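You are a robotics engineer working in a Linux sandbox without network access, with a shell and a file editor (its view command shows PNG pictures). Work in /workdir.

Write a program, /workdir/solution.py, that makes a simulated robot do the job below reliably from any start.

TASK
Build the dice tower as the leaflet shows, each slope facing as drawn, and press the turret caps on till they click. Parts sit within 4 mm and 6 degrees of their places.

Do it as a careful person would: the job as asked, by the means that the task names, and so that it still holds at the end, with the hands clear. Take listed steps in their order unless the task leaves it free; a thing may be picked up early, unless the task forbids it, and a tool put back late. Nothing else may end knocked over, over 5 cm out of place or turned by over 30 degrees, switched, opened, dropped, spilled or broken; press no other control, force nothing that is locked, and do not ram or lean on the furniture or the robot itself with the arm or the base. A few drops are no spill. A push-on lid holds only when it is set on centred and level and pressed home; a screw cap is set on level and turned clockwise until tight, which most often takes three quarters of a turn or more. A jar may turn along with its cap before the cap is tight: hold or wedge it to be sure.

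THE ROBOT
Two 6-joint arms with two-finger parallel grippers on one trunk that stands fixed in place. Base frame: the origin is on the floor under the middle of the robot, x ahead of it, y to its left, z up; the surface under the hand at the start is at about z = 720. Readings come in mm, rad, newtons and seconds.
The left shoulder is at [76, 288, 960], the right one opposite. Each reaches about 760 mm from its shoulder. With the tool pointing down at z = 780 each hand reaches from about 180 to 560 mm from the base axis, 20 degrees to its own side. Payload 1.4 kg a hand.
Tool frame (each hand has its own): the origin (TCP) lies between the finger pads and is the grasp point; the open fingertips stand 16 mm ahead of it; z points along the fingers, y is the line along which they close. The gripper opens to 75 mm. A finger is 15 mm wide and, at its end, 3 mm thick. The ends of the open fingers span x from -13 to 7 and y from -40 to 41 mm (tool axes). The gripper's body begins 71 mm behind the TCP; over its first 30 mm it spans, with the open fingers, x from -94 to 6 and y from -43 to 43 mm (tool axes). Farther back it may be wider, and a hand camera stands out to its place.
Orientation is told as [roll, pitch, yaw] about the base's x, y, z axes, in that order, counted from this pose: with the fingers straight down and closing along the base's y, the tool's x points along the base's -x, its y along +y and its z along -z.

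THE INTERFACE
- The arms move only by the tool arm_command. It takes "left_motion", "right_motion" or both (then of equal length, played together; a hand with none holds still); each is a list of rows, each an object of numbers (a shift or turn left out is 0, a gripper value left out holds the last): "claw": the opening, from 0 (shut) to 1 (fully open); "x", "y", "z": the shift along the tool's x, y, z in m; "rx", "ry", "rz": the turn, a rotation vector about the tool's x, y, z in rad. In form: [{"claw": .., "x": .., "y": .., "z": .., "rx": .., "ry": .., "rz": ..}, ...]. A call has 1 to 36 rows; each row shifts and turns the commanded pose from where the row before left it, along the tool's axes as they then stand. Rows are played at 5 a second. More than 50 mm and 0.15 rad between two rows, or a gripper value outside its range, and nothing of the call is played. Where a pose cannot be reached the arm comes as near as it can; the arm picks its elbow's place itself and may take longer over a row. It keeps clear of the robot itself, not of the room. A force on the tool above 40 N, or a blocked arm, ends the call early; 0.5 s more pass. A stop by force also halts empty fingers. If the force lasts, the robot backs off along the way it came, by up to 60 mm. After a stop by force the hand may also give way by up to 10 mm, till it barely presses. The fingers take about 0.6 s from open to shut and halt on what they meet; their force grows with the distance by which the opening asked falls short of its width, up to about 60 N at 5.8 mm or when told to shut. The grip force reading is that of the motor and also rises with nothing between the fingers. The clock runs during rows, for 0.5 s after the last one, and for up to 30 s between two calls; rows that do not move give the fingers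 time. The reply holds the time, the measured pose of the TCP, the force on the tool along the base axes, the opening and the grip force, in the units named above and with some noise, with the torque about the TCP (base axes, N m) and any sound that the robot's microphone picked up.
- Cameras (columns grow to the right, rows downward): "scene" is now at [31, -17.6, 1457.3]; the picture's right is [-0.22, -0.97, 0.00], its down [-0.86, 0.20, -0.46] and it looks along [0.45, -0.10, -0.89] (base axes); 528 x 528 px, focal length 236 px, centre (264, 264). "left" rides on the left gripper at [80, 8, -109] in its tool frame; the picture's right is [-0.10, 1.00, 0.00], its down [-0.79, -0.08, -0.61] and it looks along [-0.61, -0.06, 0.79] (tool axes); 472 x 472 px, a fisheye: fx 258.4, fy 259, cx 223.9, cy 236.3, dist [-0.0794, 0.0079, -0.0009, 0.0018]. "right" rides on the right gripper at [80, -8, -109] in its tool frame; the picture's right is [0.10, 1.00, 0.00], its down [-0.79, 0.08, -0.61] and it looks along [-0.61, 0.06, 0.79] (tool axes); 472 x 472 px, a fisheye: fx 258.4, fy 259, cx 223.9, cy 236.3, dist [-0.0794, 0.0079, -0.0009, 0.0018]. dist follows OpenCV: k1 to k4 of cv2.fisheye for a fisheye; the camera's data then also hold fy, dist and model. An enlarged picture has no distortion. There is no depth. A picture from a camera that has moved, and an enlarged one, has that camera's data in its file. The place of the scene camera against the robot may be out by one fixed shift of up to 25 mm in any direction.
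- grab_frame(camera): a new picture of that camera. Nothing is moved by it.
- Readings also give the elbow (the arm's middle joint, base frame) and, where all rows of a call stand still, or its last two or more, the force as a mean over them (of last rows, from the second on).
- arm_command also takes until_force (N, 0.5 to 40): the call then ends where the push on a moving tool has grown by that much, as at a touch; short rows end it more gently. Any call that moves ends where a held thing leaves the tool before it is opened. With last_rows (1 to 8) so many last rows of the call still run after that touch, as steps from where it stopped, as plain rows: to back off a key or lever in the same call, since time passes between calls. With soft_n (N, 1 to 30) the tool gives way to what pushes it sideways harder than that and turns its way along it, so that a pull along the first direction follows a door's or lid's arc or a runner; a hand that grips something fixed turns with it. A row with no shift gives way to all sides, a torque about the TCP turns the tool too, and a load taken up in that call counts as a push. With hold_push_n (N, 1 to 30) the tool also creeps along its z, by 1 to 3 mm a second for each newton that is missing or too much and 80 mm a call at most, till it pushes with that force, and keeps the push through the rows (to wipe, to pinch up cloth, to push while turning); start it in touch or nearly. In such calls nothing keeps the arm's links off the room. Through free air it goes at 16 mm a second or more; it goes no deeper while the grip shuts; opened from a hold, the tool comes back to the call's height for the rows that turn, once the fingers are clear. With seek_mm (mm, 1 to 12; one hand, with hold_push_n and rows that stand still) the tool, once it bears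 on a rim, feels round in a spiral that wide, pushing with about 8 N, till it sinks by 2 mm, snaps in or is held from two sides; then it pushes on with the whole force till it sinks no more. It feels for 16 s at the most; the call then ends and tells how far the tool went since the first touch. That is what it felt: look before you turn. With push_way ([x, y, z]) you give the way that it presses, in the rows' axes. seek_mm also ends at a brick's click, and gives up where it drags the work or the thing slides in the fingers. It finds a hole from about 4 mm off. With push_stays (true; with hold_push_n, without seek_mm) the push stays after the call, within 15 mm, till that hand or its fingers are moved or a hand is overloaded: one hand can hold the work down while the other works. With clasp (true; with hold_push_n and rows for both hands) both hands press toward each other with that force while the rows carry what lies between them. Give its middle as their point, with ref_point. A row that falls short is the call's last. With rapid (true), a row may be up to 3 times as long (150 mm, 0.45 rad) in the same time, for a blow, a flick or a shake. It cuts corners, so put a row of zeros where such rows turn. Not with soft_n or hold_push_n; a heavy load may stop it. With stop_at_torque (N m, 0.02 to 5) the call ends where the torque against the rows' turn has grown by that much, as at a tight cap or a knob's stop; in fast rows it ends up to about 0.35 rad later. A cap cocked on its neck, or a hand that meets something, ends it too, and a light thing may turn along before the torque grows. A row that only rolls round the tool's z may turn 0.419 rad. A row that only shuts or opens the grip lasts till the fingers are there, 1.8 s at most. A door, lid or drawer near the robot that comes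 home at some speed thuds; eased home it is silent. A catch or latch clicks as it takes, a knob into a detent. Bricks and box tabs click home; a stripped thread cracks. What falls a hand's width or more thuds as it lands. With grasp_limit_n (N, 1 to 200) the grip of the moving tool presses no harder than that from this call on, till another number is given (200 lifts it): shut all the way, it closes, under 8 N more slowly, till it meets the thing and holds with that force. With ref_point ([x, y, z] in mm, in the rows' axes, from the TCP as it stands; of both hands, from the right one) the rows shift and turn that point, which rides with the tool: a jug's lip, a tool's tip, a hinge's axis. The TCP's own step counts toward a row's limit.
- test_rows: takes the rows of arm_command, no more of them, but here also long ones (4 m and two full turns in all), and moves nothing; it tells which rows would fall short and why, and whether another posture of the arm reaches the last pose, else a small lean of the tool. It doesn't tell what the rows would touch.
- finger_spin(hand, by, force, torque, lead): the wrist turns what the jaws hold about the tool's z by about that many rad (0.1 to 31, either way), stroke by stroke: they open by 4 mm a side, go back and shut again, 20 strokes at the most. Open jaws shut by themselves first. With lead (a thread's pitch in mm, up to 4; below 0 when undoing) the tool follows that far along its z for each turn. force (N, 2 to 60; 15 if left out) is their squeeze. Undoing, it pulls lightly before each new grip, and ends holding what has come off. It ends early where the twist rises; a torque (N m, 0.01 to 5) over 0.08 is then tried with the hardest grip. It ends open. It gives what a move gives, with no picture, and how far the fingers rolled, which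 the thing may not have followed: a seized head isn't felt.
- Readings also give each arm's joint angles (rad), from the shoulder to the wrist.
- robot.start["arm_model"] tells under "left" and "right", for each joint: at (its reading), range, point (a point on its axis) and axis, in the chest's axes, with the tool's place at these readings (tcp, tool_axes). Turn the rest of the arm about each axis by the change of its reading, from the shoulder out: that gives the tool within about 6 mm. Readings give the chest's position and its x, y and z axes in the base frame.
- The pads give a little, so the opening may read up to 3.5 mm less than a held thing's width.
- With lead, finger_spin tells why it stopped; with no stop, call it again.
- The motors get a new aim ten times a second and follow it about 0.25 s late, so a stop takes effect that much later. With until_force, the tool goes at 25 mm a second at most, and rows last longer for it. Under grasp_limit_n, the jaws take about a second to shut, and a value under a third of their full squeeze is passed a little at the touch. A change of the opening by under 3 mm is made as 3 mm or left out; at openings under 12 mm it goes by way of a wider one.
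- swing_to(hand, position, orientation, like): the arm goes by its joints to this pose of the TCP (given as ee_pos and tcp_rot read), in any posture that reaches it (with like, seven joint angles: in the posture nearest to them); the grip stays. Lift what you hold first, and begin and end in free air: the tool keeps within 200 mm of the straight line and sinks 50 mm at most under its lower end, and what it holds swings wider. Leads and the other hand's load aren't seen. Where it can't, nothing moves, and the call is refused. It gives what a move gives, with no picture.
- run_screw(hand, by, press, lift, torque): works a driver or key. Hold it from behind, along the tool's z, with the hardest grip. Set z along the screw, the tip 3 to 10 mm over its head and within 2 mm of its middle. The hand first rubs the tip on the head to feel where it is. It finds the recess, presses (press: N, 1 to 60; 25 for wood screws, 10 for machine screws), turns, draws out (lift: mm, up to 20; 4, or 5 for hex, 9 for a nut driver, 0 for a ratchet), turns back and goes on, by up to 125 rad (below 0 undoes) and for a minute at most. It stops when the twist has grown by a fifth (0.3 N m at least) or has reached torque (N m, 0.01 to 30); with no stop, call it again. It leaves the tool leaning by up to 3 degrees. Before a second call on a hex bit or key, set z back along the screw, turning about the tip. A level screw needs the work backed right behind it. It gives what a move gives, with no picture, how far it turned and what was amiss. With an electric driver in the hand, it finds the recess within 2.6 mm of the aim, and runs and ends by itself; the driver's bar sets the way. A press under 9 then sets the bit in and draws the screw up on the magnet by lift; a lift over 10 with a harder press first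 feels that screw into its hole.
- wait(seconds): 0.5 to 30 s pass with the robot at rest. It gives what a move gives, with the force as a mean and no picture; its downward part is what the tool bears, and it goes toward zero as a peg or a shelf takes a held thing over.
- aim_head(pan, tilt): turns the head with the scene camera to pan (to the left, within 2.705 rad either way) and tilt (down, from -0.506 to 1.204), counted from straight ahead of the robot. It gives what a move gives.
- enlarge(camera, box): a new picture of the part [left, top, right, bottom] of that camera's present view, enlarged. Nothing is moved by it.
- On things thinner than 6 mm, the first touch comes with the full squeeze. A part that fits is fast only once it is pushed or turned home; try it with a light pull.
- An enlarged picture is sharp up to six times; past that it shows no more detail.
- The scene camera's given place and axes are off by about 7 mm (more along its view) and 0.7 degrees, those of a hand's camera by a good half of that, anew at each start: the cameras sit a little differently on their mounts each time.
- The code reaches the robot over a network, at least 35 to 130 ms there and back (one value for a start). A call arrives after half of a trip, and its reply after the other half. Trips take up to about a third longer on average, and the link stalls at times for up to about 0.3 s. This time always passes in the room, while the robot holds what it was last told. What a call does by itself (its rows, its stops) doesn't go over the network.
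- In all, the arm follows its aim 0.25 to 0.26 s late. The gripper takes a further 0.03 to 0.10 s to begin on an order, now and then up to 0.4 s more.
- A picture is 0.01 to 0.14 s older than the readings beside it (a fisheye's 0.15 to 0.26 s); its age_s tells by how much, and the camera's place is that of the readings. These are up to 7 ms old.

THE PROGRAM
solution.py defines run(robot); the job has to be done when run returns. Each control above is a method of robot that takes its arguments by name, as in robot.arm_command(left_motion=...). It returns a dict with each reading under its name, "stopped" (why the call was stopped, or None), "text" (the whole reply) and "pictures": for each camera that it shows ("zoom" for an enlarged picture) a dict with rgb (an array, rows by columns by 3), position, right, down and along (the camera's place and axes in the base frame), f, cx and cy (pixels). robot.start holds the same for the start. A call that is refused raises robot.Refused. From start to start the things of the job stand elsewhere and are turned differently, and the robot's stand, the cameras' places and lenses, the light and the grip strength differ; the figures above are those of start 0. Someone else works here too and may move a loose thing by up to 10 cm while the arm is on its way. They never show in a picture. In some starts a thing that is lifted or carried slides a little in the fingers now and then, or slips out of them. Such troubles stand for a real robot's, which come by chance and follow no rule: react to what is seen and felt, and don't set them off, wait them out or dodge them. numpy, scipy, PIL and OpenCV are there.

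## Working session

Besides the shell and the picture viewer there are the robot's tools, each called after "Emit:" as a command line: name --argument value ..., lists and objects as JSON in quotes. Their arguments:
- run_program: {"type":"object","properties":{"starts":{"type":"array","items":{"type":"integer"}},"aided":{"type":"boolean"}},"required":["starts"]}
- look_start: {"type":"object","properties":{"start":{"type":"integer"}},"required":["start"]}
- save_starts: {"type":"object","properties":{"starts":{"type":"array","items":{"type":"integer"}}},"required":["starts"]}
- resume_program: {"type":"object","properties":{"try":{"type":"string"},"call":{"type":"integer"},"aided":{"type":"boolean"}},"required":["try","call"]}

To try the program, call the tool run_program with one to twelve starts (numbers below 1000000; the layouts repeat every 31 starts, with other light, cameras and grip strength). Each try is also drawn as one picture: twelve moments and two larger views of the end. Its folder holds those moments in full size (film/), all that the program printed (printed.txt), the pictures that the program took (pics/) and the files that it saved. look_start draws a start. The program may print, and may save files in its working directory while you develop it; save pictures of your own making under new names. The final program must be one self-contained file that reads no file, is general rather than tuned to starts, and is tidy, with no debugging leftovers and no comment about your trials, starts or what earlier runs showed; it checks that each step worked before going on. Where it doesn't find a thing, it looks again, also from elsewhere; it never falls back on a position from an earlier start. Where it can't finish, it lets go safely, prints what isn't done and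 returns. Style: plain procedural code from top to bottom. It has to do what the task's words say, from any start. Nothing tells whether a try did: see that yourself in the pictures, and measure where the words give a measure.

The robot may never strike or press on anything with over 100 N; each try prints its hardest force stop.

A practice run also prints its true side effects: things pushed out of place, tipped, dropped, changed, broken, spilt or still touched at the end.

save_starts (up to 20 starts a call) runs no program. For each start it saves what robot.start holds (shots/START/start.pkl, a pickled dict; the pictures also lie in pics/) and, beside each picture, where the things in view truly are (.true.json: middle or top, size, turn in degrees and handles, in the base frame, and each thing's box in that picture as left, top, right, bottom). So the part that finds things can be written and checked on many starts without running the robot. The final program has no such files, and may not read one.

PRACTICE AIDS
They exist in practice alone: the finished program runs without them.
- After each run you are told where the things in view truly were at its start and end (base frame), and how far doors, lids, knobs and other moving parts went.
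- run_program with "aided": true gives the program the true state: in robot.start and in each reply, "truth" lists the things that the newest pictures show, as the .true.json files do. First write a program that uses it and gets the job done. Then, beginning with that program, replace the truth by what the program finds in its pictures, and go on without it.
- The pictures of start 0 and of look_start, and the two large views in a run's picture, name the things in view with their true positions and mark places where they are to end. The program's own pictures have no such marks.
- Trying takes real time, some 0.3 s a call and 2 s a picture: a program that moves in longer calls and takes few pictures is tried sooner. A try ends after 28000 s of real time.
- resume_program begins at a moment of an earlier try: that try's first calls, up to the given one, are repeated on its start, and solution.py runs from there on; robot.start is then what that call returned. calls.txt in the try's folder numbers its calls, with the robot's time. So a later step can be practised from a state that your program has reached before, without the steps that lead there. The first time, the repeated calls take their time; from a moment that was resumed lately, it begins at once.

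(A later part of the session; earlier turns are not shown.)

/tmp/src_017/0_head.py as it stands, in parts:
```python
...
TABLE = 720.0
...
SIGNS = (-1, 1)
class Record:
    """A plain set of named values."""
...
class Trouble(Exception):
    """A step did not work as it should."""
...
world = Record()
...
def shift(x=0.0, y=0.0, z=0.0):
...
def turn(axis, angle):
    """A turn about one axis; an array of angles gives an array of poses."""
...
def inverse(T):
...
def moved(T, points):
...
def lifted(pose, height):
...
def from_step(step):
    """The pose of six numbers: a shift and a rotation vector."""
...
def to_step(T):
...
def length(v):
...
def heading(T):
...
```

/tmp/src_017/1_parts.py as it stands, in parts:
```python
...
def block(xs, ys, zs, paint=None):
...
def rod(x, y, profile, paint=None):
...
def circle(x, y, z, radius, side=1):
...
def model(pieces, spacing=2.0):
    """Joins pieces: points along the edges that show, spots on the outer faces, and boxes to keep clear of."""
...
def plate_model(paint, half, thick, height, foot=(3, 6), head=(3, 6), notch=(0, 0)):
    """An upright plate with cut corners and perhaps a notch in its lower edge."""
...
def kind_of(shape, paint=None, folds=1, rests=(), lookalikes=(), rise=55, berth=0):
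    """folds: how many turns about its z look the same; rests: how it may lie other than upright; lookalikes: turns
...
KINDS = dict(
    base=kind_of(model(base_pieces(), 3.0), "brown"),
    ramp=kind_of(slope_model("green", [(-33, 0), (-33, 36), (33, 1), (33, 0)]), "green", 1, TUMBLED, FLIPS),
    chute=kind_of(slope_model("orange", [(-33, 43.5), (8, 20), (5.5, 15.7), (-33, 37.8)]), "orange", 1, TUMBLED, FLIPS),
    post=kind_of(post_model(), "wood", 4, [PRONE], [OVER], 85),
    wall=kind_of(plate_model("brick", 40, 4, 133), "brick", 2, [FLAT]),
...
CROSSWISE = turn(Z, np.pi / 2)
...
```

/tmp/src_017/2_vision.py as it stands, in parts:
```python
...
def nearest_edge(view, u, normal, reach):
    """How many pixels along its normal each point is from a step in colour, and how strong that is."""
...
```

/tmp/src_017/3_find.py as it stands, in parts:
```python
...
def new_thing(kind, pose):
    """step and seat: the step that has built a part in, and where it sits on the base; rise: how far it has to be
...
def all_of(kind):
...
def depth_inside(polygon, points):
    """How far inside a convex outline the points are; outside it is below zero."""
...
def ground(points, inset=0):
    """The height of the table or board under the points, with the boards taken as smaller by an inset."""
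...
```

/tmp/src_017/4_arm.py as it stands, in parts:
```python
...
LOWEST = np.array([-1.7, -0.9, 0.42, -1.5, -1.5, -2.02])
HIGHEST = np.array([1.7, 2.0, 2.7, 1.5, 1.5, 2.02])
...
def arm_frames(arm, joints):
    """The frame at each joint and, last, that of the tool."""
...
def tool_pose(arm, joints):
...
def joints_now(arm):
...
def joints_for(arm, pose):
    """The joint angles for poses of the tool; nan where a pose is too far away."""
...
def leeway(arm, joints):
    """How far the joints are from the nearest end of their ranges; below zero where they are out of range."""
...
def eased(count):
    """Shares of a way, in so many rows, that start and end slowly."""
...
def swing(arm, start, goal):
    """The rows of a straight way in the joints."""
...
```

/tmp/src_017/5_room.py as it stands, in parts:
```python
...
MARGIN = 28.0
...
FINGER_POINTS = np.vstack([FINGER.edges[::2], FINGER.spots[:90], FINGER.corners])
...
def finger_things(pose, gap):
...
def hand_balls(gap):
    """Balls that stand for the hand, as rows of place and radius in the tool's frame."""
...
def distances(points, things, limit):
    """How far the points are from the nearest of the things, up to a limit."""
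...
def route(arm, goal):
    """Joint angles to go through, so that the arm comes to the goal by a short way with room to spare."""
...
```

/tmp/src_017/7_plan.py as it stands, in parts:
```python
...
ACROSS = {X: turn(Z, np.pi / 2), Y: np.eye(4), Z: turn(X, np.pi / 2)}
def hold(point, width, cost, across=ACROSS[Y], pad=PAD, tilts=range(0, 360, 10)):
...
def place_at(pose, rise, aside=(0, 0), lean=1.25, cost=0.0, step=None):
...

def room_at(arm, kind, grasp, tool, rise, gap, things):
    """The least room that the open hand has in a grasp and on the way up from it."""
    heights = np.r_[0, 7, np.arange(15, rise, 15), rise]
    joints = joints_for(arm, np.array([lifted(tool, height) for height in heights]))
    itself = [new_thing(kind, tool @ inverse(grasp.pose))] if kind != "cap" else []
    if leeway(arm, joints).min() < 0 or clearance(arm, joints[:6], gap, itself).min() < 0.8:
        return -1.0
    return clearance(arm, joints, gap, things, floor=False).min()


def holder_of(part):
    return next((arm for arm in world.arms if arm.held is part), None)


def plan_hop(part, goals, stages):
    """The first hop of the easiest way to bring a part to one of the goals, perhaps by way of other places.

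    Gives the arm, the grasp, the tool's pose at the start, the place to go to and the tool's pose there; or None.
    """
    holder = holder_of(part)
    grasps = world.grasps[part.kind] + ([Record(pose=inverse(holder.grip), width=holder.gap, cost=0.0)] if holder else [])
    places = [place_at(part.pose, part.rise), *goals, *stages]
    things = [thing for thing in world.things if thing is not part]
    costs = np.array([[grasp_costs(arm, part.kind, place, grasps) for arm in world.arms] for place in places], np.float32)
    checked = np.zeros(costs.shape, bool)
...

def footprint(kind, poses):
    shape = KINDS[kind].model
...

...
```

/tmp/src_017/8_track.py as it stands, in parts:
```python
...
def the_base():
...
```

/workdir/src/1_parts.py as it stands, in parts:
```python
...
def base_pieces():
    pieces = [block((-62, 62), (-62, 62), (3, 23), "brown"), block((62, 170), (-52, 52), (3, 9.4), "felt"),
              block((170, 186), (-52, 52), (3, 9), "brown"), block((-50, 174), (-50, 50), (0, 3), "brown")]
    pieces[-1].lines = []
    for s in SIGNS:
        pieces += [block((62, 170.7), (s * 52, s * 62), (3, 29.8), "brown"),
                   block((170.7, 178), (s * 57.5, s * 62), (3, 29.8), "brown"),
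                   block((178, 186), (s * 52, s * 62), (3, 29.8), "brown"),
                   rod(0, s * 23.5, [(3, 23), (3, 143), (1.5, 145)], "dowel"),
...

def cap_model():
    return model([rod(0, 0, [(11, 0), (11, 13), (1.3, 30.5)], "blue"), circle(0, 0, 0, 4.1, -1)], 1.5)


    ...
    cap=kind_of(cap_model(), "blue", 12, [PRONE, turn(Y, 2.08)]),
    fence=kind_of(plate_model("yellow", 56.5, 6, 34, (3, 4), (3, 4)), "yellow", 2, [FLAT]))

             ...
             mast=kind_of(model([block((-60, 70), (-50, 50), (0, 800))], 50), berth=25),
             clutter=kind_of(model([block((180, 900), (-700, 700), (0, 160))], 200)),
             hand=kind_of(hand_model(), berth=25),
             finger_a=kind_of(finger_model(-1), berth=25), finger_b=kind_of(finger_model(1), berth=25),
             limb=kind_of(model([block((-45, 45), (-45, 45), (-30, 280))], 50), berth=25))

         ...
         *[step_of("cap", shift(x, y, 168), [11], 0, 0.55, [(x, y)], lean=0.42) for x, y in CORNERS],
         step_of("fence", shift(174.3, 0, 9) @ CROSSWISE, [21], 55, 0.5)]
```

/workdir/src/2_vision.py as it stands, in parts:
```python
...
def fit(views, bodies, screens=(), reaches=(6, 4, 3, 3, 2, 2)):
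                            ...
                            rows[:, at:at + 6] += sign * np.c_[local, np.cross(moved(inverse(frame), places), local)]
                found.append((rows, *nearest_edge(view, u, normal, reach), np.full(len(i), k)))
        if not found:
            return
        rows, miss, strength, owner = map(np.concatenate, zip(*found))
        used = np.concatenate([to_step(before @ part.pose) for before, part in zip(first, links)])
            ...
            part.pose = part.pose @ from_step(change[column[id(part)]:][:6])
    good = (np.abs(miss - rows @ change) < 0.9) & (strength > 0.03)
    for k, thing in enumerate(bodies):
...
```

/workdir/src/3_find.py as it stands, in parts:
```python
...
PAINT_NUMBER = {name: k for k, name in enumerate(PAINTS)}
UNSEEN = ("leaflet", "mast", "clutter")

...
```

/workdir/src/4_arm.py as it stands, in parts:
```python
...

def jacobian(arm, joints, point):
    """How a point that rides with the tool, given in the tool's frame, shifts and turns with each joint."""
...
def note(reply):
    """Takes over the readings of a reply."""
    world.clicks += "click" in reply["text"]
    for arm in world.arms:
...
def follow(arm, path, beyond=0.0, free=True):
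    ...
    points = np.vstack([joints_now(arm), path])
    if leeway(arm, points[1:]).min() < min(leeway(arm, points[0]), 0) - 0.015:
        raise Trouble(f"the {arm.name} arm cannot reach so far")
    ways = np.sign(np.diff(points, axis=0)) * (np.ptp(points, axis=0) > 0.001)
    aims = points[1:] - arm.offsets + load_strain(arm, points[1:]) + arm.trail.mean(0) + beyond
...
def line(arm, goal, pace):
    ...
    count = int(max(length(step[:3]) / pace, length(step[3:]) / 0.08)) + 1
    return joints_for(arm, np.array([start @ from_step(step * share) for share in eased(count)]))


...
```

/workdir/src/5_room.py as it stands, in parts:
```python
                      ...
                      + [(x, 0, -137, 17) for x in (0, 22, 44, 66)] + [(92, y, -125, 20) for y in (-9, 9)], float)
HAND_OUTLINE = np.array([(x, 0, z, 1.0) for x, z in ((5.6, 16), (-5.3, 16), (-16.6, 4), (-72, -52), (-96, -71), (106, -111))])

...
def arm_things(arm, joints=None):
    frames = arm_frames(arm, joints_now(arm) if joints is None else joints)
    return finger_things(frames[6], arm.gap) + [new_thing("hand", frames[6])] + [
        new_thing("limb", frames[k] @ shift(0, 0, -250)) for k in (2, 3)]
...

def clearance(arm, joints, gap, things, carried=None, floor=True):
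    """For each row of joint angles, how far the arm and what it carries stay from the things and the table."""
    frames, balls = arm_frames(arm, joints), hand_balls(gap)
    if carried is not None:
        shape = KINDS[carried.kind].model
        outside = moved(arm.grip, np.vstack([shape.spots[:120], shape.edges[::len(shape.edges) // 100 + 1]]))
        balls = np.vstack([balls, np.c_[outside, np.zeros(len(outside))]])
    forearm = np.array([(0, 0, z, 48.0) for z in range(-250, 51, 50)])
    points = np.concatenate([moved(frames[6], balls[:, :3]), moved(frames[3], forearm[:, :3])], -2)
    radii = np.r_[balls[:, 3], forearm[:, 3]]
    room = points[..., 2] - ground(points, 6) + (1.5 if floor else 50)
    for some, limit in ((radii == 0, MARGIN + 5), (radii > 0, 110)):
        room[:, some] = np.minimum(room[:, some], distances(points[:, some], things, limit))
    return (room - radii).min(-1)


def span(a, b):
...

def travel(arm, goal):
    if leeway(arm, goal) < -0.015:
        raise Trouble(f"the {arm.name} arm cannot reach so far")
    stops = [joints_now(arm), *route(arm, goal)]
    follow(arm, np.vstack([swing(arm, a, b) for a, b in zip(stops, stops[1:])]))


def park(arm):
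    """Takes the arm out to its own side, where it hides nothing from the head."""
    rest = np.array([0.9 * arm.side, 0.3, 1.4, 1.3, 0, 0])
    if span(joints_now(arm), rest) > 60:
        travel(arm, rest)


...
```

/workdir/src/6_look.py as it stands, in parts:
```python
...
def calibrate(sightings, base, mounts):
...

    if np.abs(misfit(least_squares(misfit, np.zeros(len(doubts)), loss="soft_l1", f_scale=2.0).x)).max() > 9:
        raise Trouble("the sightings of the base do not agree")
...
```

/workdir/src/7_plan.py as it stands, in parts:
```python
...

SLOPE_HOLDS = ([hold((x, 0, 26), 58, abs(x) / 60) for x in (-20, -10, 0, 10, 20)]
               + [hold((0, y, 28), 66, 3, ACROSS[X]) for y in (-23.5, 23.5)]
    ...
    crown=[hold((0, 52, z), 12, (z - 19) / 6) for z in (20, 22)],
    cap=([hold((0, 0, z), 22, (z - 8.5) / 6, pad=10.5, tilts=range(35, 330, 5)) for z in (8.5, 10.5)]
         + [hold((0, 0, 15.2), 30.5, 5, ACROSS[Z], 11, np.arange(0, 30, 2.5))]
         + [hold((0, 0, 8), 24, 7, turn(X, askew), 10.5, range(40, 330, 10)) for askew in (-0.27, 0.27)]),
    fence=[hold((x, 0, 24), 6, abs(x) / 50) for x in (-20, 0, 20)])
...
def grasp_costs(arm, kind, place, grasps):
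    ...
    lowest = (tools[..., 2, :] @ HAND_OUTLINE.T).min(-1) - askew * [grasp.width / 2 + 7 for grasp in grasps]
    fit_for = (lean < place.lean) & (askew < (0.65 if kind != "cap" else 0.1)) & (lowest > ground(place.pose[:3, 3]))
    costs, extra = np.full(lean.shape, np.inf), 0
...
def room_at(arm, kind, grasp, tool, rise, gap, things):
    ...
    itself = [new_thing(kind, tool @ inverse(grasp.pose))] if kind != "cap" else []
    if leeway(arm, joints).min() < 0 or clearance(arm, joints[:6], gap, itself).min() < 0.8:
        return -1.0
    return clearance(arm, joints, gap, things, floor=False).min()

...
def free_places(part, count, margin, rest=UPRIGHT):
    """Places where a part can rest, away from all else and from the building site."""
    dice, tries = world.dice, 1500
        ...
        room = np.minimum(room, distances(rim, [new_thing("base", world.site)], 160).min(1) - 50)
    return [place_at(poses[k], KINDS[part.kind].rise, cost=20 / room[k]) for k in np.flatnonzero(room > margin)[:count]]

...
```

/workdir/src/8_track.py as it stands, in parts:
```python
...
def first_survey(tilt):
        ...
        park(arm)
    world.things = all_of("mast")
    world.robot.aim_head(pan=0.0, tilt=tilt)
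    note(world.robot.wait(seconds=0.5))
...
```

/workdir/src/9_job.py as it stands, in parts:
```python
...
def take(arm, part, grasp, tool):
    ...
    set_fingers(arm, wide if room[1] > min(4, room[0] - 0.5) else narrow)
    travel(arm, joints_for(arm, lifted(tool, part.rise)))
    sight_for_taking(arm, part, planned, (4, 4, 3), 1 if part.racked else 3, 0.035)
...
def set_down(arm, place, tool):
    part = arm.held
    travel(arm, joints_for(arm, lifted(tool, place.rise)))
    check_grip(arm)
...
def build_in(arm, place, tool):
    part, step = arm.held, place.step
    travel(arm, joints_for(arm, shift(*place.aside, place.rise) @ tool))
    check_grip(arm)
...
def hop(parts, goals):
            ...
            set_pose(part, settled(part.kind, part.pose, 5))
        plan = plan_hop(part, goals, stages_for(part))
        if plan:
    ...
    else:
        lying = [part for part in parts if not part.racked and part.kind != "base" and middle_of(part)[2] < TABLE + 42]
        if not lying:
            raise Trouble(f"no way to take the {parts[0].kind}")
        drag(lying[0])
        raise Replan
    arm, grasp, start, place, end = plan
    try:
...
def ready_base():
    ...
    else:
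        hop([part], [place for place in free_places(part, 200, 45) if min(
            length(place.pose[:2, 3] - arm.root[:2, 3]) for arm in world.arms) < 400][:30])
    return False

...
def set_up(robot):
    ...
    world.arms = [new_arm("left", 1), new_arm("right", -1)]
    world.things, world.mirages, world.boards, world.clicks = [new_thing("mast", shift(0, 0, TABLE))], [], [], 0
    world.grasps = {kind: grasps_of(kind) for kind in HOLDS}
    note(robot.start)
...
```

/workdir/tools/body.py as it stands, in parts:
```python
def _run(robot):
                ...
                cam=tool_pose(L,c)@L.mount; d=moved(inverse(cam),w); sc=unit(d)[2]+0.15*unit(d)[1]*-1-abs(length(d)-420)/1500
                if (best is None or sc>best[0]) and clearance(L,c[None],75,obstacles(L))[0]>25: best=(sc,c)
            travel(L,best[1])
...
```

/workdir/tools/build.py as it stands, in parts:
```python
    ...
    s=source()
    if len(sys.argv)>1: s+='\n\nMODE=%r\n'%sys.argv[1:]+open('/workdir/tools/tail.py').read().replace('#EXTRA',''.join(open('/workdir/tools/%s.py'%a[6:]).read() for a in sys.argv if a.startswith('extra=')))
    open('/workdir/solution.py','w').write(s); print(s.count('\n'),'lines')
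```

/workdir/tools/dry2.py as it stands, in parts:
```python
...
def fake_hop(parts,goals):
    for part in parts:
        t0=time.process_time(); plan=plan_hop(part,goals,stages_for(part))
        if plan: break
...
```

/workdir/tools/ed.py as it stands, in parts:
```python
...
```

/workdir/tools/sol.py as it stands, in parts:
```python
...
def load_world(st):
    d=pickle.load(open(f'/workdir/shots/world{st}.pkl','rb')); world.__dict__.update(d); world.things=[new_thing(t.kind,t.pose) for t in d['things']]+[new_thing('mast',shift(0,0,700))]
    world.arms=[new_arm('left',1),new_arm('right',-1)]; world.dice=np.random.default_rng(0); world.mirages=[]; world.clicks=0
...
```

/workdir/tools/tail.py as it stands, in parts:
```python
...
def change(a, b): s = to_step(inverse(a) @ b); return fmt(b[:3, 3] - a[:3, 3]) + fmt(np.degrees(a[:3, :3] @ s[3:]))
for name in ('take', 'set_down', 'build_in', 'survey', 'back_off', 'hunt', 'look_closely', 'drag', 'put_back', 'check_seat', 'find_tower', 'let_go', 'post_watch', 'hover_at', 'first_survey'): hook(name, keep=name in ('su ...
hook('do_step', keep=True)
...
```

```bash
cd /workdir/tools && grep -h "snap" ../runs/017_start14/trace.txt | head -2 | cut -c1-200; cat > /tmp/e1.py <<'E'
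import sys; sys.path.insert(0,'/workdir/tools')
from ed import *
# models
sub('1','''    pieces = [block((-62, 62), (-62, 62), (3, 23), "brown"), block((62, 170), (-52, 52), (3, 9.4), "felt"),
              block((170, 186), (-52, 52), (3, 9), "brown"), block((-50, 174), (-50, 50), (0, 3), "brown")]''',
'''    pieces = [block((-62, 62), (-62, 62), (3, 23), "brown"), block((62, 170), (-52, 52), (3, 9), "felt"),
              block((170, 186), (-52, 52), (3, 8), "brown"), block((-50, 174), (-50, 50), (0, 3), "brown")]''')
sub('1','''        pieces += [block((62, 170.7), (s * 52, s * 62), (3, 29.8), "brown"),
                   block((170.7, 178), (s * 57.5, s * 62), (3, 29.8), "brown"),
                   block((178, 186), (s * 52, s * 62), (3, 29.8), "brown"),''',
'''        pieces += [block((62, 170.5), (s * 52, s * 62), (3, 30), "brown"),
                   block((170.5, 177.5), (s * 57, s * 62), (3, 30), "brown"),
                   block((177.5, 186), (s * 52, s * 62), (3, 30), "brown"),''')
sub('1','plate_model("yellow", 56.5, 6, 34, (3, 4), (3, 4))','plate_model("yellow", 56.5, 6, 34, (2.5, 3), (2.5, 3))')
sub('1','''def cap_model():
    return model([rod(0, 0, [(11, 0), (11, 13), (1.3, 30.5)], "blue"), circle(0, 0, 0, 4.1, -1)], 1.5)
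''','''CAP_PROFILE = [(11, 0), (11, 13), (1.4, 30.3), (0.9, 30.6)]


def cap_model():
    return model([rod(0, 0, CAP_PROFILE, "blue"), circle(0, 0, 0, 4.1, -1)], 1.5)
''')
sub('1','''             clutter=kind_of(''','''             trunk=kind_of(model([block((-100, 165), (-520, 520), (65, 160))], 100), berth=10),
             clutter=kind_of(''')
sub('1','''             limb=kind_of(''','''             wrist=kind_of(model([block((-126, 11), (-44, 44), (-86, 44))], 50), berth=20),
             limb=kind_of(''')
sub('1','shift(174.3, 0, 9) @ CROSSWISE, [21], 55, 0.5)','shift(174, 0, 8) @ CROSSWISE, [22], 55, 0.5)')
sub('3','UNSEEN = ("leaflet", "mast", "clutter")','UNSEEN = ("leaflet", "mast", "trunk", "clutter")')
sub('8','''    world.things = all_of("mast")
''','''    world.things = all_of("mast") + all_of("trunk")
''')
sub('9','''    world.things, world.mirages, world.boards, world.clicks = [new_thing("mast", shift(0, 0, TABLE))], [], [], 0
''','''    world.things = [new_thing(kind, shift(0, 0, TABLE)) for kind in ("mast", "trunk")]
    world.mirages, world.boards, world.clicks = [], [], 0
''')
# fit tolerance
sub('2','''                found.append((rows, *nearest_edge(view, u, normal, reach), np.full(len(i), k)))''','''                found.append((rows, *nearest_edge(view, u, normal, reach), np.full(len(i), k), length(gain)))''')
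sub('2','rows, miss, strength, owner = map(np.concatenate, zip(*found))','rows, miss, strength, owner, scale = map(np.concatenate, zip(*found))')
sub('2','good = (np.abs(miss - rows @ change) < 0.9) & (strength > 0.03)','good = (np.abs(miss - rows @ change) < np.maximum(0.9, 0.12 * scale)) & (strength > 0.03)')
# sound
sub('4','world.clicks += "click" in reply["text"]','world.clicks += "click" in reply["text"] or "snap" in reply["text"]')
# wrist motor
sub('5','''HAND_OUTLINE =''','''WRIST_BALLS = np.array([(-58, 0, 0, 44), (-82, 0, 0, 44), (-25, 0, -50, 36)], float)
FOREARM_BALLS = np.array([(0, 0, z, 48) for z in range(-250, 1, 50)], float)
HAND_OUTLINE =''')
sub('5','''    return finger_things(frames[6], arm.gap) + [new_thing("hand", frames[6])] + [''','''    return finger_things(frames[6], arm.gap) + [new_thing("hand", frames[6]), new_thing("wrist", frames[4])] + [''')
func('5','clearance','''
def clearance(arm, joints, gap, things, carried=None, floor=True):
    """For each row of joint angles, how far the arm and what it carries stay from the things and the table."""
    frames, balls = arm_frames(arm, joints), hand_balls(gap)
    if carried is not None:
        shape = KINDS[carried.kind].model
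        outside = moved(arm.grip, np.vstack([shape.spots[:120], shape.edges[::len(shape.edges) // 100 + 1]]))
        balls = np.vstack([balls, np.c_[outside, np.zeros(len(outside))]])
    groups = (frames[6], balls), (frames[4], WRIST_BALLS), (frames[3], FOREARM_BALLS)
    points = np.concatenate([moved(frame, some[:, :3]) for frame, some in groups], -2)
    radii = np.concatenate([some[:, 3] for _, some in groups])
    room = points[..., 2] - ground(points, 6) + (1.5 if floor else 50)
    for some, limit in ((radii == 0, MARGIN + 5), (radii > 0, 110)):
        room[:, some] = np.minimum(room[:, some], distances(points[:, some], things, limit))
    return (room - radii).min(-1)
''')
sub('6','.x)).max() > 9:','.x)).max() > 18:')
E
python3 /tmp/e1.py && python3 names.py; grep -n "mast" ../src/*.py sol.py | cut -c1-150
```

```text
 658 1204.0    !! {'heard': 'snap', 23: 'heard: snap'}
 721 1336.7    !! {'heard': 'snap'}
unused ['os', 'state']
longest line 287
../src/1_parts.py:190:             mast=kind_of(model([block((-60, 70), (-50, 50), (0, 800))], 50), berth=25),
../src/3_find.py:13:UNSEEN = ("leaflet", "mast", "trunk", "clutter")
../src/8_track.py:170:    world.things = all_of("mast") + all_of("trunk")
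../src/9_job.py:449:    world.things = [new_thing(kind, shift(0, 0, TABLE)) for kind in ("mast", "trunk")]
sol.py:30:    d=pickle.load(open(f'/workdir/shots/world{st}.pkl','rb')); world.__dict__.update(d); world.things=[new_thing(t.kind,t.pose) for t in d['
```

```bash
cd /workdir/tools && cat > /tmp/e2.py <<'E'
import sys; sys.path.insert(0,'/workdir/tools')
from ed import *
sub('4','world.clicks += "click" in reply["text"] or "snap" in reply["text"]','world.clicks += any(sound in (reply.get("heard") or "") for sound in ("snap", "click"))')
sub('4','''def jacobian(arm, joints, point):''','''def joints_near(arm, pose, start):
    """The joint angles for a pose; where it is out of range, those from which the fingers come nearest to it."""
    joints, low, high = joints_for(arm, pose), LOWEST + arm.offsets, HIGHEST + arm.offsets
    if leeway(arm, joints) >= 0:
        return joints
    return least_squares(lambda joints: to_step(inverse(pose) @ tool_pose(arm, joints)) * (1, 1, 1, 60, 60, 60),
                         np.clip(start, low + 0.001, high - 0.001), bounds=(low, high), max_nfev=40).x


def jacobian(arm, joints, point):''')
sub('4','''    return joints_for(arm, np.array([start @ from_step(step * share) for share in eased(count)]))
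''','''    rows = [joints_now(arm)]
    for share in eased(count):
        rows.append(joints_near(arm, start @ from_step(step * share), rows[-1]))
    return rows[1:]
''')
sub('4','''    if leeway(arm, points[1:]).min() < min(leeway(arm, points[0]), 0) - 0.015:
        raise Trouble(f"the {arm.name} arm cannot reach so far")
''','')
func('5','travel','''
def travel(arm, goal):
    stops = [joints_now(arm), *route(arm, goal)]
    follow(arm, np.vstack([swing(arm, a, b) for a, b in zip(stops, stops[1:])]))


def travel_to(arm, pose):
    """Travels to a pose of the tool, or to one close by."""
    goal = joints_near(arm, pose, joints_now(arm))
    if length(to_step(inverse(pose) @ tool_pose(arm, goal)) * (1, 1, 1, 60, 60, 60)) > 12:
        raise Trouble(f"the {arm.name} arm cannot reach so far")
    travel(arm, goal)
''')
sub('9','travel(arm, joints_for(arm, lifted(tool, part.rise)))','travel_to(arm, lifted(tool, part.rise))')
sub('9','travel(arm, joints_for(arm, lifted(tool, place.rise)))','travel_to(arm, lifted(tool, place.rise))')
sub('9','travel(arm, joints_for(arm, shift(*place.aside, place.rise) @ tool))','travel_to(arm, shift(*place.aside, place.rise) @ tool)')
func('9','drag','')
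sub('9','''        lying = [part for part in parts if not part.racked and part.kind != "base" and middle_of(part)[2] < TABLE + 42]
        if not lying:
            raise Trouble(f"no way to take the {parts[0].kind}")
        drag(lying[0])
        raise Replan
''','''        raise Trouble(f"no way to take the {parts[0].kind}")
''')
sub('/workdir/tools/tail.py',"'look_closely', 'drag', 'put_back'","'look_closely', 'put_back'")
# caps
sub('7','''SLOPE_HOLDS =''','''def cap_hold(askew):
    """Holds on a cap with the closing line turned by an angle from right across it toward its axis."""
    profile = np.array([(0, s * radius, z) for s in SIGNS for radius, z in CAP_PROFILE])
    along = profile @ turn(X, askew)[:3, 1]
    return hold(profile[[along.argmin(), along.argmax()]].mean(0), np.ptp(along), 7, turn(X, askew), 10.5)


SLOPE_HOLDS =''')
sub('7','''    cap=([hold((0, 0, z), 22, (z - 8.5) / 6, pad=10.5, tilts=range(35, 330, 5)) for z in (8.5, 10.5)]
         + [hold((0, 0, 15.2), 30.5, 5, ACROSS[Z], 11, np.arange(0, 30, 2.5))]
         + [hold((0, 0, 8), 24, 7, turn(X, askew), 10.5, range(40, 330, 10)) for askew in (-0.27, 0.27)]),''',
'''    cap=([hold((0, 0, z), 22, (z - 8.5) / 6, pad=10.5, tilts=range(35, 330, 5)) for z in (8.5, 10.5)]
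         + [hold((0, 0, 10.5), 22, 4, pad=14), hold((0, 0, 15.2), 30.5, 5, ACROSS[Z], 11, np.arange(0, 30, 2.5))]
         + [cap_hold(askew) for askew in (0.25, 0.49, 0.9, 1.2)]),''')
sub('7','(askew < (0.65 if kind != "cap" else 0.1))','(askew < (0.65 if kind != "cap" else 0.14))')
sub('7','''    if leeway(arm, joints).min() < 0 or clearance(arm, joints[:6], gap, itself).min() < 0.8:
        return -1.0
''','''    fingers = moved(tool, hand_balls(gap)[:2 * len(FINGER_POINTS), :3])
    if leeway(arm, joints).min() < 0 or (fingers[:, 2] < ground(fingers, -2)).any() or clearance(
            arm, joints[:6], gap, itself).min() < 0.8:
        return -1.0
''')
sub('7','''    return [place_at(poses[k], KINDS[part.kind].rise, cost=20 / room[k]) for k in np.flatnonzero(room > margin)[:count]]''',
'''    margin = np.clip(np.sort(room)[::-1][:count + 1].min(initial=margin), 14, margin)
    return [place_at(poses[k], KINDS[part.kind].rise, cost=20 / room[k]) for k in np.flatnonzero(room > margin)[:count]]''')
sub('7','"""Places where a part can rest, away from all else and from the building site."""','"""Places where a part can rest, away from all else and from the building site: by the margin, if enough are."""')
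sub('9','''        hop([part], [place for place in free_places(part, 200, 45) if min(
            length(place.pose[:2, 3] - arm.root[:2, 3]) for arm in world.arms) < 400][:30])
''','''        places = free_places(part, 120, 45)
        for place in places:
            place.cost += max(min(length(place.pose[:2, 3] - arm.root[:2, 3]) for arm in world.arms) - 380, 0) / 20
        hop([part], sorted(places, key=lambda place: place.cost)[:40])
''')
E
python3 /tmp/e2.py && python3 names.py && sed -i "s/+\[new_thing('mast',shift(0,0,700))\]/+[new_thing(k,shift(0,0,720)) for k in ('mast','trunk')]/" sol.py && ls ../shots/*.pkl | wc -l && time python3 dry2.py '[10,12,17,5]' 17
```

```text
unused ['os', 'state']
longest line 287
10Traceback (most recent call last):
  File "/workdir/tools/dry2.py", line 22, in <module>
    prepare(st); LOG=[]
    ~~~~~~~^^^^
  File "/workdir/tools/dry2.py", line 14, in prepare
    load_world(st)
    ~~~~~~~~~~^^^^
  File "/workdir/tools/sol.py", line 30, in load_world
    d=pickle.load(open(f'/workdir/shots/world{st}.pkl','rb')); world.__dict__.update(d); world.things=[new_thing(t.kind,t.pose) for t in d['things']]+[new_thing(k,shift(0,0,720)) for k in ('mast','trunk')]
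                  ~~~~^^^^^^^^^^^^^^^^^^^^^^^^^^^^^^^^^^^^^^
FileNotFoundError: [Errno 2] No such file or directory: '/workdir/shots/world10.pkl'

real	0m1.282s
user	0m1.145s
sys	0m0.132s
```

```bash
cd /workdir/tools && python3 - <<'E'
s=open('dry2.py').read()
s=s.replace("""    load_world(st)
""","""    if st>=10:
        run='017_start%d'%st; restore(run,[s for s in states(run) if s[2]=='do_step'][0]); world.things.append(new_thing('trunk',shift(0,0,720)))
    else: load_world(st)
""")
open('dry2.py','w').write(s)
E
(python3 dry2.py '[10,12,17,5,11,13,14,0,1]' 17 > /tmp/d1.txt 2>&1 &) ; time python3 dry2.py '[16,18,19,2,3,4,6,7,8,9]' 17 > /tmp/d2.txt 2>&1; sleep 20; cat /tmp/d1.txt /tmp/d2.txt
```

```text
/workdir/tools/dry2.py:8: RuntimeWarning: invalid value encountered in arccos
  LOG.append('%s%s%s%.0f/%.0f'%(part.kind[:2],arm.name[0].upper(),'' if place in goals else '*',np.degrees(np.arccos(-a[2,2])),np.degrees(np.arccos(-b[2,2])))+('(%.0fs)'%(time.process_time()-t0) if time.process_time()-t0>3 else ''))
10 site [380. -70.] -0.22 crL0/0 baR0/0 raR50/50 chL22/30 chL30/20 poR20/20 poR10/10 poRnan/0 poR40/40 waR30/30 waR30/30 wiR30/30 gaR30/30 crL10/10 caL*11/40(3s) caL*0/0(3s) caL*40/50 caR15/15 caL*11/10(3s) caL*40/50 caL0/0 caL*1/30(4s) caL*40/50(3s) caRnan/0(3s) caL*40/50 caR0/0 feR20/20
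12 site [380. -70.] -0.22 crL0/0 baL30/30 raL27/30 chL*20/20 chL20/20 chL*10/10 chL20/20 poL40/40 poR10/10 poR0/0 poR30/30 waR30/30 waR30/30 wiR30/30 gaR30/30 crL10/10 caL*40/50 caL20/20 caL*0/0 caR*50/40 caR10/10 caL*39/50 caR20/20 caL*40/50 caL15/15 feR30/30
17 site [420. -50.] -0.22 baR*20/20 baR0/0 raL50/50 chL*0/0 chL20/20 chL20/20 poR30/30 poR10/10 poR10/10 poR40/40 waR40/40 waR30/30 wiR30/30 gaR40/40 crL30/30 caL*15/15 caR20/20 caL*45/45 caL15/15 caL*0/0 caL*40/50 caR15/15 NONE:cap FAIL
5 site [380. -90.] -0.22 baR30/30 raL*0/0 raL30/30 chR1/0 chL*0/0 chL20/20 poR20/20 poR10/10 poR0/0 poR40/40 waR30/30 waR30/30 wiR30/30 gaR30/30 crL20/20 caL*4/5 caL*40/40 caL*40/50 caR15/15 caL*29/50 caL15/15 caL*49/10 caL*50/40(3s) caRnan/0(3s) caL*45/45(3s) caRnan/0(3s) feR20/20
11 site [ 380. -110.] -0.22 baR20/20 raR0/0 chL20/20 chL*10/0 chL20/20 poR10/10 poR10/10 poR0/0 poR40/40 waR30/30 waR30/30 wiR20/20 gaR30/30 crL20/20 caL*1/30(3s) caR*50/40 caR10/10(3s) caL*49/40(3s) caR0/0(3s) caL*10/10 caR*50/40 caR0/0 caL*30/30 caL*45/45 caR15/15 feR10/10
13 site [400. -30.] -0.22 chL0/0 baR20/20 raR0/0 chL*0/0 chL20/20 chL10/10 poR30/30 poR10/10 poR10/10 poR40/40 waR40/40 waR30/30 wiR30/30 gaR30/30 crL10/10 caL*8/23(6s) caR*50/40 caR*50/40 caL20/20 caL*50/40 caL*50/40 caL10/10 caR20/20 caL15/15 feR40/40
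14 site [380. -90.] -0.22 raL0/0 baR20/20 raL*nan/0 raL30/30 chL*0/0 chL*50/30 chL*50/40 chL20/20 chL20/20 poR20/20 poR10/10 poR0/0 poR40/40 waR30/30 waR20/20 wiR20/20 gaR30/30 crL20/20 caL*40/50 caR15/15 caL*50/40 caRnan/0 caL*5/5 caL*45/45 caR0/0 caL*49/40 caR20/20 feR20/20
0 site [380. -70.] -0.22 chL0/0 caR46/40 baL40/40 raL30/30 chL19/20 chL20/20 poR20/20 poR10/10 poR10/10 poR40/40 waR30/30 waR30/30 wiR30/30 gaR30/30 crL15/20 caL*24/10 caL*1/0 caR*50/40 caR15/15 caR10/10 caL*40/50 caR0/0 caL*40/50 caR0/0 feR20/20
1 site [420. -50.] -0.22 raL21/20 baR0/0 raL30/30 chR10/10 chL20/20 poR30/30 poR10/10 poR10/10 poR40/40 waR40/40 waR30/30 wiR30/30 gaR40/40 crL20/20 caR*50/40 caL*35/30 caL*45/40 caL*nan/0 caR20/20 caL*1/0 caR15/15 caL*40/50 caR15/15 caL*40/50 caRnan/0 feR40/40
/workdir/tools/dry2.py:8: RuntimeWarning: invalid value encountered in arccos
  LOG.append('%s%s%s%.0f/%.0f'%(part.kind[:2],arm.name[0].upper(),'' if place in goals else '*',np.degrees(np.arccos(-a[2,2])),np.degrees(np.arccos(-b[2,2])))+('(%.0fs)'%(time.process_time()-t0) if time.process_time()-t0>3 else ''))
16 site [ 420. -110.] -0.22 baR*20/20 baR10/10 raL*0/0 raL30/30 chR20/20 chL50/50 poR30/30 poR10/10 poR10/10 poR40/40 waR30/30 waR30/30 wiR30/30 gaR40/40 crL31/30 caL*0/0 caL*5/5 caL*50/40 caR15/15 caR*50/40(3s) caR10/10(3s) caL*50/40 caR10/10 caL*45/45 caRnan/0 feR20/20
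18 site [ 400. -110.] -0.22 baR10/10 raL*20/20 raL30/30 chR20/10 chR40/40 poR20/20 poR10/10 poR10/10 poR40/40 waR30/30 waR30/30 wiR30/30 gaR30/30 crL30/30 caR*50/40 caR15/15 caR*50/40 caR0/0 caL*50/40 caR10/10 caL*49/40(3s) caRnan/0 feR20/20
19 site [380. -90.] -0.22 chL11/10 baR10/10 raL40/40 chR20/20 chL20/20 poR20/20 poR10/10 poR0/0 poR40/40 waR30/30 waR30/30 wiR30/30 gaR30/30 crL20/20 caR*50/40 caR15/15 caL*0/0(5s) caL*40/50(4s) caR0/0(3s) caL*13/15(4s) caR*50/40(3s) caR0/0(3s) caL*5/5(4s) caR*50/40(3s) caR0/0 feR20/20
2 site [ 380. -110.] -0.22 raR0/0 baR0/0 NONE:ramp FAIL
3 site [380. -70.] -0.22 baR*20/20 baR0/0 raL*0/0 raR30/30 chL20/20 chL*10/10 chL20/20 poL40/40 poR10/10 poR0/0 poR30/30 waR30/30 waR30/30 wiR30/30 gaR30/30 crL15/20 caL*2/0 caR*50/40 caR*50/40 caR15/15 caL9/10(3s) caRnan/0(3s) caL*3/0 caL*50/40(5s) caR5/5(5s) feR40/40
4 site [380. -70.] -0.22 baL*20/20 baR10/10 raL*30/60(4s) raL40/50(4s) chL*30/30 chL20/20 chL*20/20 chL20/20 poL40/40 poR10/10 poR0/0 poR30/30 waR30/30 waR30/30 wiR30/30 gaR30/30 crR0/0 caL*2/0 caR*50/40 caL*47/40 caR15/15 caL9/10 caR0/0 caL*25/0 caL*50/40 caR0/0 NONE:fence FAIL
6 site [380. -10.] -0.22 baL30/30 raL*0/0 raL30/30 chR20/20 chR41/40 poR30/30 poR10/10 poR10/10 poR40/40 waR50/50 waR30/30 wiR30/30 gaR30/30 crL10/10 caL*45/45 caL15/15 caL*30/30 caL*40/50 caL*1/0 caL*49/40 caLnan/0 caL*40/50 caR10/10 caL15/15 feR30/30
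7 site [380. -70.] -0.22 chL0/0 baL30/30 raL*30/30 raL30/30 chR10/10 chL*nan/0 chL20/20 poR20/20 poR10/10 poR10/10 poR40/40 waR30/30 waR30/30 wiR30/30 gaR30/30 crL14/20 caL*1/0 caL16/15 caL*36/50 caL*2/0 caL*45/45 caL10/10 caL*nan/0 caRnan/0 caL*40/50 caR0/0 feR20/20
8 site [ 380. -150.] -0.22 raL31/30 baR0/0 raL30/30 chR20/20 chL*0/0 chR10/10 poR10/10 poR10/10 poR0/0 poR30/30 waR30/30 waR30/30 wiR20/20 gaR30/30 crL36/40 caL*47/40 caR10/10 caL*8/5 caR*50/40 caRnan/0 caL*1/0 caL*45/45 caRnan/0 NONE:cap FAIL
9 site [360. -70.] -0.22 chL0/0 baL*20/20 baR10/10 raL*20/20 raL40/40 chL10/10 chL20/20 poR20/20 poR10/10 poR0/0 poR40/40 waR30/30 waR30/30 wiR30/30 gaR30/30 crL10/10 caL*38/50 caL*46/45 caL*40/50 caL20/20 caL10/10 caL*nan/0 caRnan/0 caL*45/15 caL*50/40 caL15/15 feR10/10
real	4m27.548s
user	4m16.923s
sys	0m7.473s
```

```bash
cd /workdir/tools && cat > why.py <<'E'
from dry2 import *
import dry2
def why(part,place,label):
    G=world.grasps[part.kind]; things=[t for t in world.things if t is not part]
    for arm in world.arms:
        c=grasp_costs(arm,part.kind,place,G); T=tool_poses(part.kind,place,G); ok=np.argwhere(np.isfinite(c)); out=[]
        for s,g in sorted(ok.tolist(),key=lambda i:c[tuple(i)])[:150]:
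            r=room_at(arm,part.kind,G[g],T[s,g],place.rise,G[g].width+5,things)
            worst=min(things,key=lambda t:room_at(arm,part.kind,G[g],T[s,g],place.rise,G[g].width+5,[t])).kind if r<1.2 and r!=-1 and len(out)<10 else ''
            out.append('%.0f:%.1f%s'%(np.degrees(np.arccos(np.clip(-T[s,g][2,2],-1,1))),r,worst))
        print(label,arm.name,len(ok),' '.join(out[:10]),'| free',sum(float(''.join(ch for ch in o.split(':')[1] if ch in '-.0123456789'))>=1.2 for o in out))
if __name__=='__main__':
  for st in eval(sys.argv[1]):
    prepare(st); dry2.LOG=[]
    try: until(17)
    except Trouble:
        step=open_steps()[0]
        for part in all_of(step.kind):
            if not part.step:
                print(st,part.kind,middle_of(part),part.pose[:3,2],'board depth',[depth_inside(b,middle_of(part)).round() for b in world.boards])
                why(part,place_at(part.pose,part.rise),' from')
        why(part,seat_place(step,the_base().pose),' seat')
E
(python3 why.py '[17,2]' > /tmp/d1.txt 2>&1 &) ; python3 why.py '[4,8]' > /tmp/d2.txt 2>&1; sleep 5; cat /tmp/d1.txt /tmp/d2.txt | grep -v Warn | grep -v LOG
```

```text
17 cap [749.68 421.85 730.9 ] [-0.52 -0.86  0.01] board depth [np.float64(-720.0), np.float64(-104.0)]
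 from left 0  | free 0
 from right 0  | free 0
 seat left 34 20:1.4 20:1.4 20:1.4 20:1.4 20:1.4 20:1.4 20:3.4 20:3.4 20:3.4 20:3.4 | free 34
 seat right 276 10:2.1 10:2.1 10:2.1 10:2.1 5:2.5 5:2.5 5:2.5 5:2.5 5:2.6 5:2.6 | free 136
2 ramp [ 355.49 -291.39  742.  ] [ 0. -0.  1.] board depth [np.float64(-77.0), np.float64(-270.0)]
 from left 1 50:-1.6trunk | free 0
 from right 96 0:10.9 10:27.4 10:11.8 20:27.4 0:15.3 0:9.4 10:27.9 10:20.8 10:9.5 20:21.4 | free 52
 seat left 25 30:-4.6base 20:-9.4base 30:-2.0base 30:-11.0base 20:-5.9base 30:3.4 30:-10.8base 40:3.1 20:-10.5base 40:-4.2base | free 10
 seat right 49 10:-12.2base 0:-11.3base 20:-10.5base 10:-12.7base 10:-13.0base 0:-13.0base 0:-2.4base 20:-13.0base 20:-9.4base 10:-12.0base | free 15
4 fence [ 316.3  -302.62  745.  ] [0. 0. 1.] board depth [np.float64(77.0), np.float64(-457.0)]
 from left 8 50:3.7 50:3.7 50:-12.4post 50:-12.4post 40:-7.5post 40:-7.5post 50:14.6 50:14.6 | free 4
 from right 114 10:15.2 10:15.2 0:16.0 0:16.0 10:15.2 10:15.2 0:16.0 0:16.0 20:-5.0crown 20:-5.0crown | free 84
 seat left 0  | free 0
 seat right 36 20:-55.5leaflet 20:-55.5leaflet 30:-50.7leaflet 30:-50.7leaflet 20:-53.5leaflet 20:-53.5leaflet 10:-57.7leaflet 10:-57.7leaflet 20:-57.5leaflet 20:-57.5leaflet | free 0
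8 cap [596.17 188.3  730.36] [-0.17 -0.99  0.  ] board depth [np.float64(-496.0), np.float64(-6.0)]
 from left 49 22:-1.0 19:-1.0 24:-1.0 27:-1.0 29:-1.0 32:-1.0 34:-1.0 17:-1.0 37:-1.0 39:-1.0 | free 0
 from right 0  | free 0
 seat left 0  | free 0
 seat right 336 5:2.5 5:2.5 5:2.5 5:2.5 5:2.5 5:2.5 5:2.5 5:2.5 0:3.0 0:3.0 | free 140
```

```bash
cd /workdir/tools && cat > /tmp/e3.py <<'E'
import sys; sys.path.insert(0,'/workdir/tools')
from ed import *
sub('7','''         + [hold((0, 0, 10.5), 22, 4, pad=14), hold((0, 0, 15.2), 30.5, 5, ACROSS[Z], 11, np.arange(0, 30, 2.5))]''','''         + [hold((0, 0, 15.2), 30.5, 5, ACROSS[Z], 10.5, range(0, 30, 5))]''')
sub('7','(askew < (0.65 if kind != "cap" else 0.14))','(askew < (0.65 if kind != "cap" else 0.2))')
func('7','room_at','''
def room_at(arm, kind, grasp, tool, rise, gap, things):
    """The least room that the open hand has in a grasp and on the way up from it. It may brush a board's edge."""
    heights = np.r_[0, 7, np.arange(15, rise, 15), rise]
    joints = joints_for(arm, np.array([lifted(tool, height) for height in heights]))
    itself = [new_thing(kind, tool @ inverse(grasp.pose))] if kind != "cap" else []
    fingers = moved(tool, hand_balls(gap)[:2 * len(FINGER_POINTS), :3])
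    if leeway(arm, joints).min() < 0 or (fingers[:, 2] < ground(fingers, 4) - 3).any():
        return -1.0
    if clearance(arm, joints[:6], gap, itself).min() < 0.8:
        return -1.0
    room = clearance(arm, joints, gap, things, floor=False).min()
    return min(room, 1.25) if (fingers[:, 2] < ground(fingers, -2)).any() else room


def odd_grasps(part):
    """The usual grasps a little turned, shifted and shallower: those that an arm can take where the part lies."""
    dice, grasps, pad = world.dice, [], shift(0, 0, 10)
    for grasp in dice.choice(world.grasps[part.kind], 12000):
        change = turn(Y, dice.uniform(-0.09, 0.09)) @ shift(dice.uniform(-3, 3), 0, dice.uniform(-3.5, 0))
        grasps.append(Record(pose=grasp.pose @ pad @ change @ inverse(pad), width=grasp.width, cost=grasp.cost))
    costs = [grasp_costs(arm, part.kind, place_at(part.pose, part.rise), grasps) for arm in world.arms]
    return [grasp for grasp, cost in zip(grasps, np.min(costs, (0, 1))) if np.isfinite(cost)][:500]
''')
sub('7','''def plan_hop(part, goals, stages):''','''def plan_hop(part, goals, stages, grasps):''')
sub('7','''    grasps = world.grasps[part.kind] + ([Record(''','''    grasps = grasps + ([Record(''')
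sub('7','''def footprint(kind, poses):''','''def footprint(kind, poses):''')
s=open('/workdir/src/7_plan.py').read()
open('/workdir/src/7_plan.py','w').write(s+'''

def plan_for(part, goals):
    usual = world.grasps[part.kind]
    return plan_hop(part, goals, stages_for(part), usual) or plan_hop(part, goals, stages_for(part), usual + odd_grasps(part))
''')
sub('9','plan = plan_hop(part, goals, stages_for(part))','plan = plan_for(part, goals)')
sub('/workdir/tools/dry2.py','plan_hop(part,goals,stages_for(part))','plan_for(part,goals)')
sub('/workdir/tools/dry2.py','np.arccos(-a[2,2])','np.arccos(min(-a[2,2],1))')
sub('/workdir/tools/dry2.py','np.arccos(-b[2,2])','np.arccos(min(-b[2,2],1))')
E
python3 /tmp/e3.py; cat > /tmp/w.py <<'E'
import sys; sys.path.insert(0,'/workdir/tools')
from why import *
for st in range(10):
    prepare(st); print(st,[(t.pose[:2,3].round(),round(heading(t.pose),2)) for t in all_of('leaflet')],end=' ')
print()
prepare(2); dry2.LOG=[]
try: until(1)
except Trouble: print('fail')
part=all_of('ramp')[0]; S=stages_for(part); print(dry2.LOG,len(S),[p.pose[:2,3].round().tolist() for p in S[:12]])
E
python3 /tmp/w.py
```

```text
0 [(array([710.,  24.]), np.float64(-0.16))] 1 [(array([ 702., -178.]), np.float64(0.08))] 2 [(array([ 740., -208.]), np.float64(-0.24))] 3 [(array([646.,  80.]), np.float64(-0.05))] 4 [(array([616.,  -2.]), np.float64(-0.06))] 5 [(array([706.,  -8.]), np.float64(0.02))] 6 [(array([674.,  38.]), np.float64(0.06))] 7 [(array([ 710., -110.]), np.float64(0.22))] 8 [(array([734.,  30.]), np.float64(-0.06))] 9 [(array([750., -10.]), np.float64(0.1))] 
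['raR0/0', 'baR0/0', 'raR9/9(3s)'] 40 [[574.0, 333.0], [444.0, 337.0], [575.0, 280.0], [474.0, 292.0], [555.0, 366.0], [479.0, 332.0], [482.0, 285.0], [425.0, 335.0], [509.0, 324.0], [527.0, 306.0], [544.0, 354.0], [528.0, 347.0]]
```

```bash
cd /workdir && python3 - <<'E'
import json,glob
for f in sorted(glob.glob('shots/*/pics/*scene*.true.json'))[:20]:
    d=json.load(open(f)); d=d if isinstance(d,list) else d.get('things',d)
    print(f.split('/')[1],[{k:v for k,v in t.items() if k!='box'} for t in d if 'leaf' in t.get('name','') or 'sheet' in t.get('name','')])
print({t.get('name') for t in d})
E
ls runs/012_start4/pics | head -20
```

```text
0 []
1 []
10 []
11 []
12 []
13 []
14 []
15 []
16 []
17 []
18 []
19 []
2 []
3 []
4 []
5 []
6 []
7 []
8 []
9 []
{'dice ramp', 'wall panel', 'end fence', 'gate panel', 'dice tower base', 'window panel', 'turret cap', 'dice chute', 'corner post', 'tower crown'}
000_left.json
000_left.png
000_right.json
000_right.png
000_scene.json
000_scene.png
006_scene.json
006_scene.png
007_zoom.json
007_zoom.png
008_zoom.json
008_zoom.png
009_zoom.json
009_zoom.png
010_zoom.json
010_zoom.png
011_zoom.json
011_zoom.png
012_zoom.json
012_zoom.png
```

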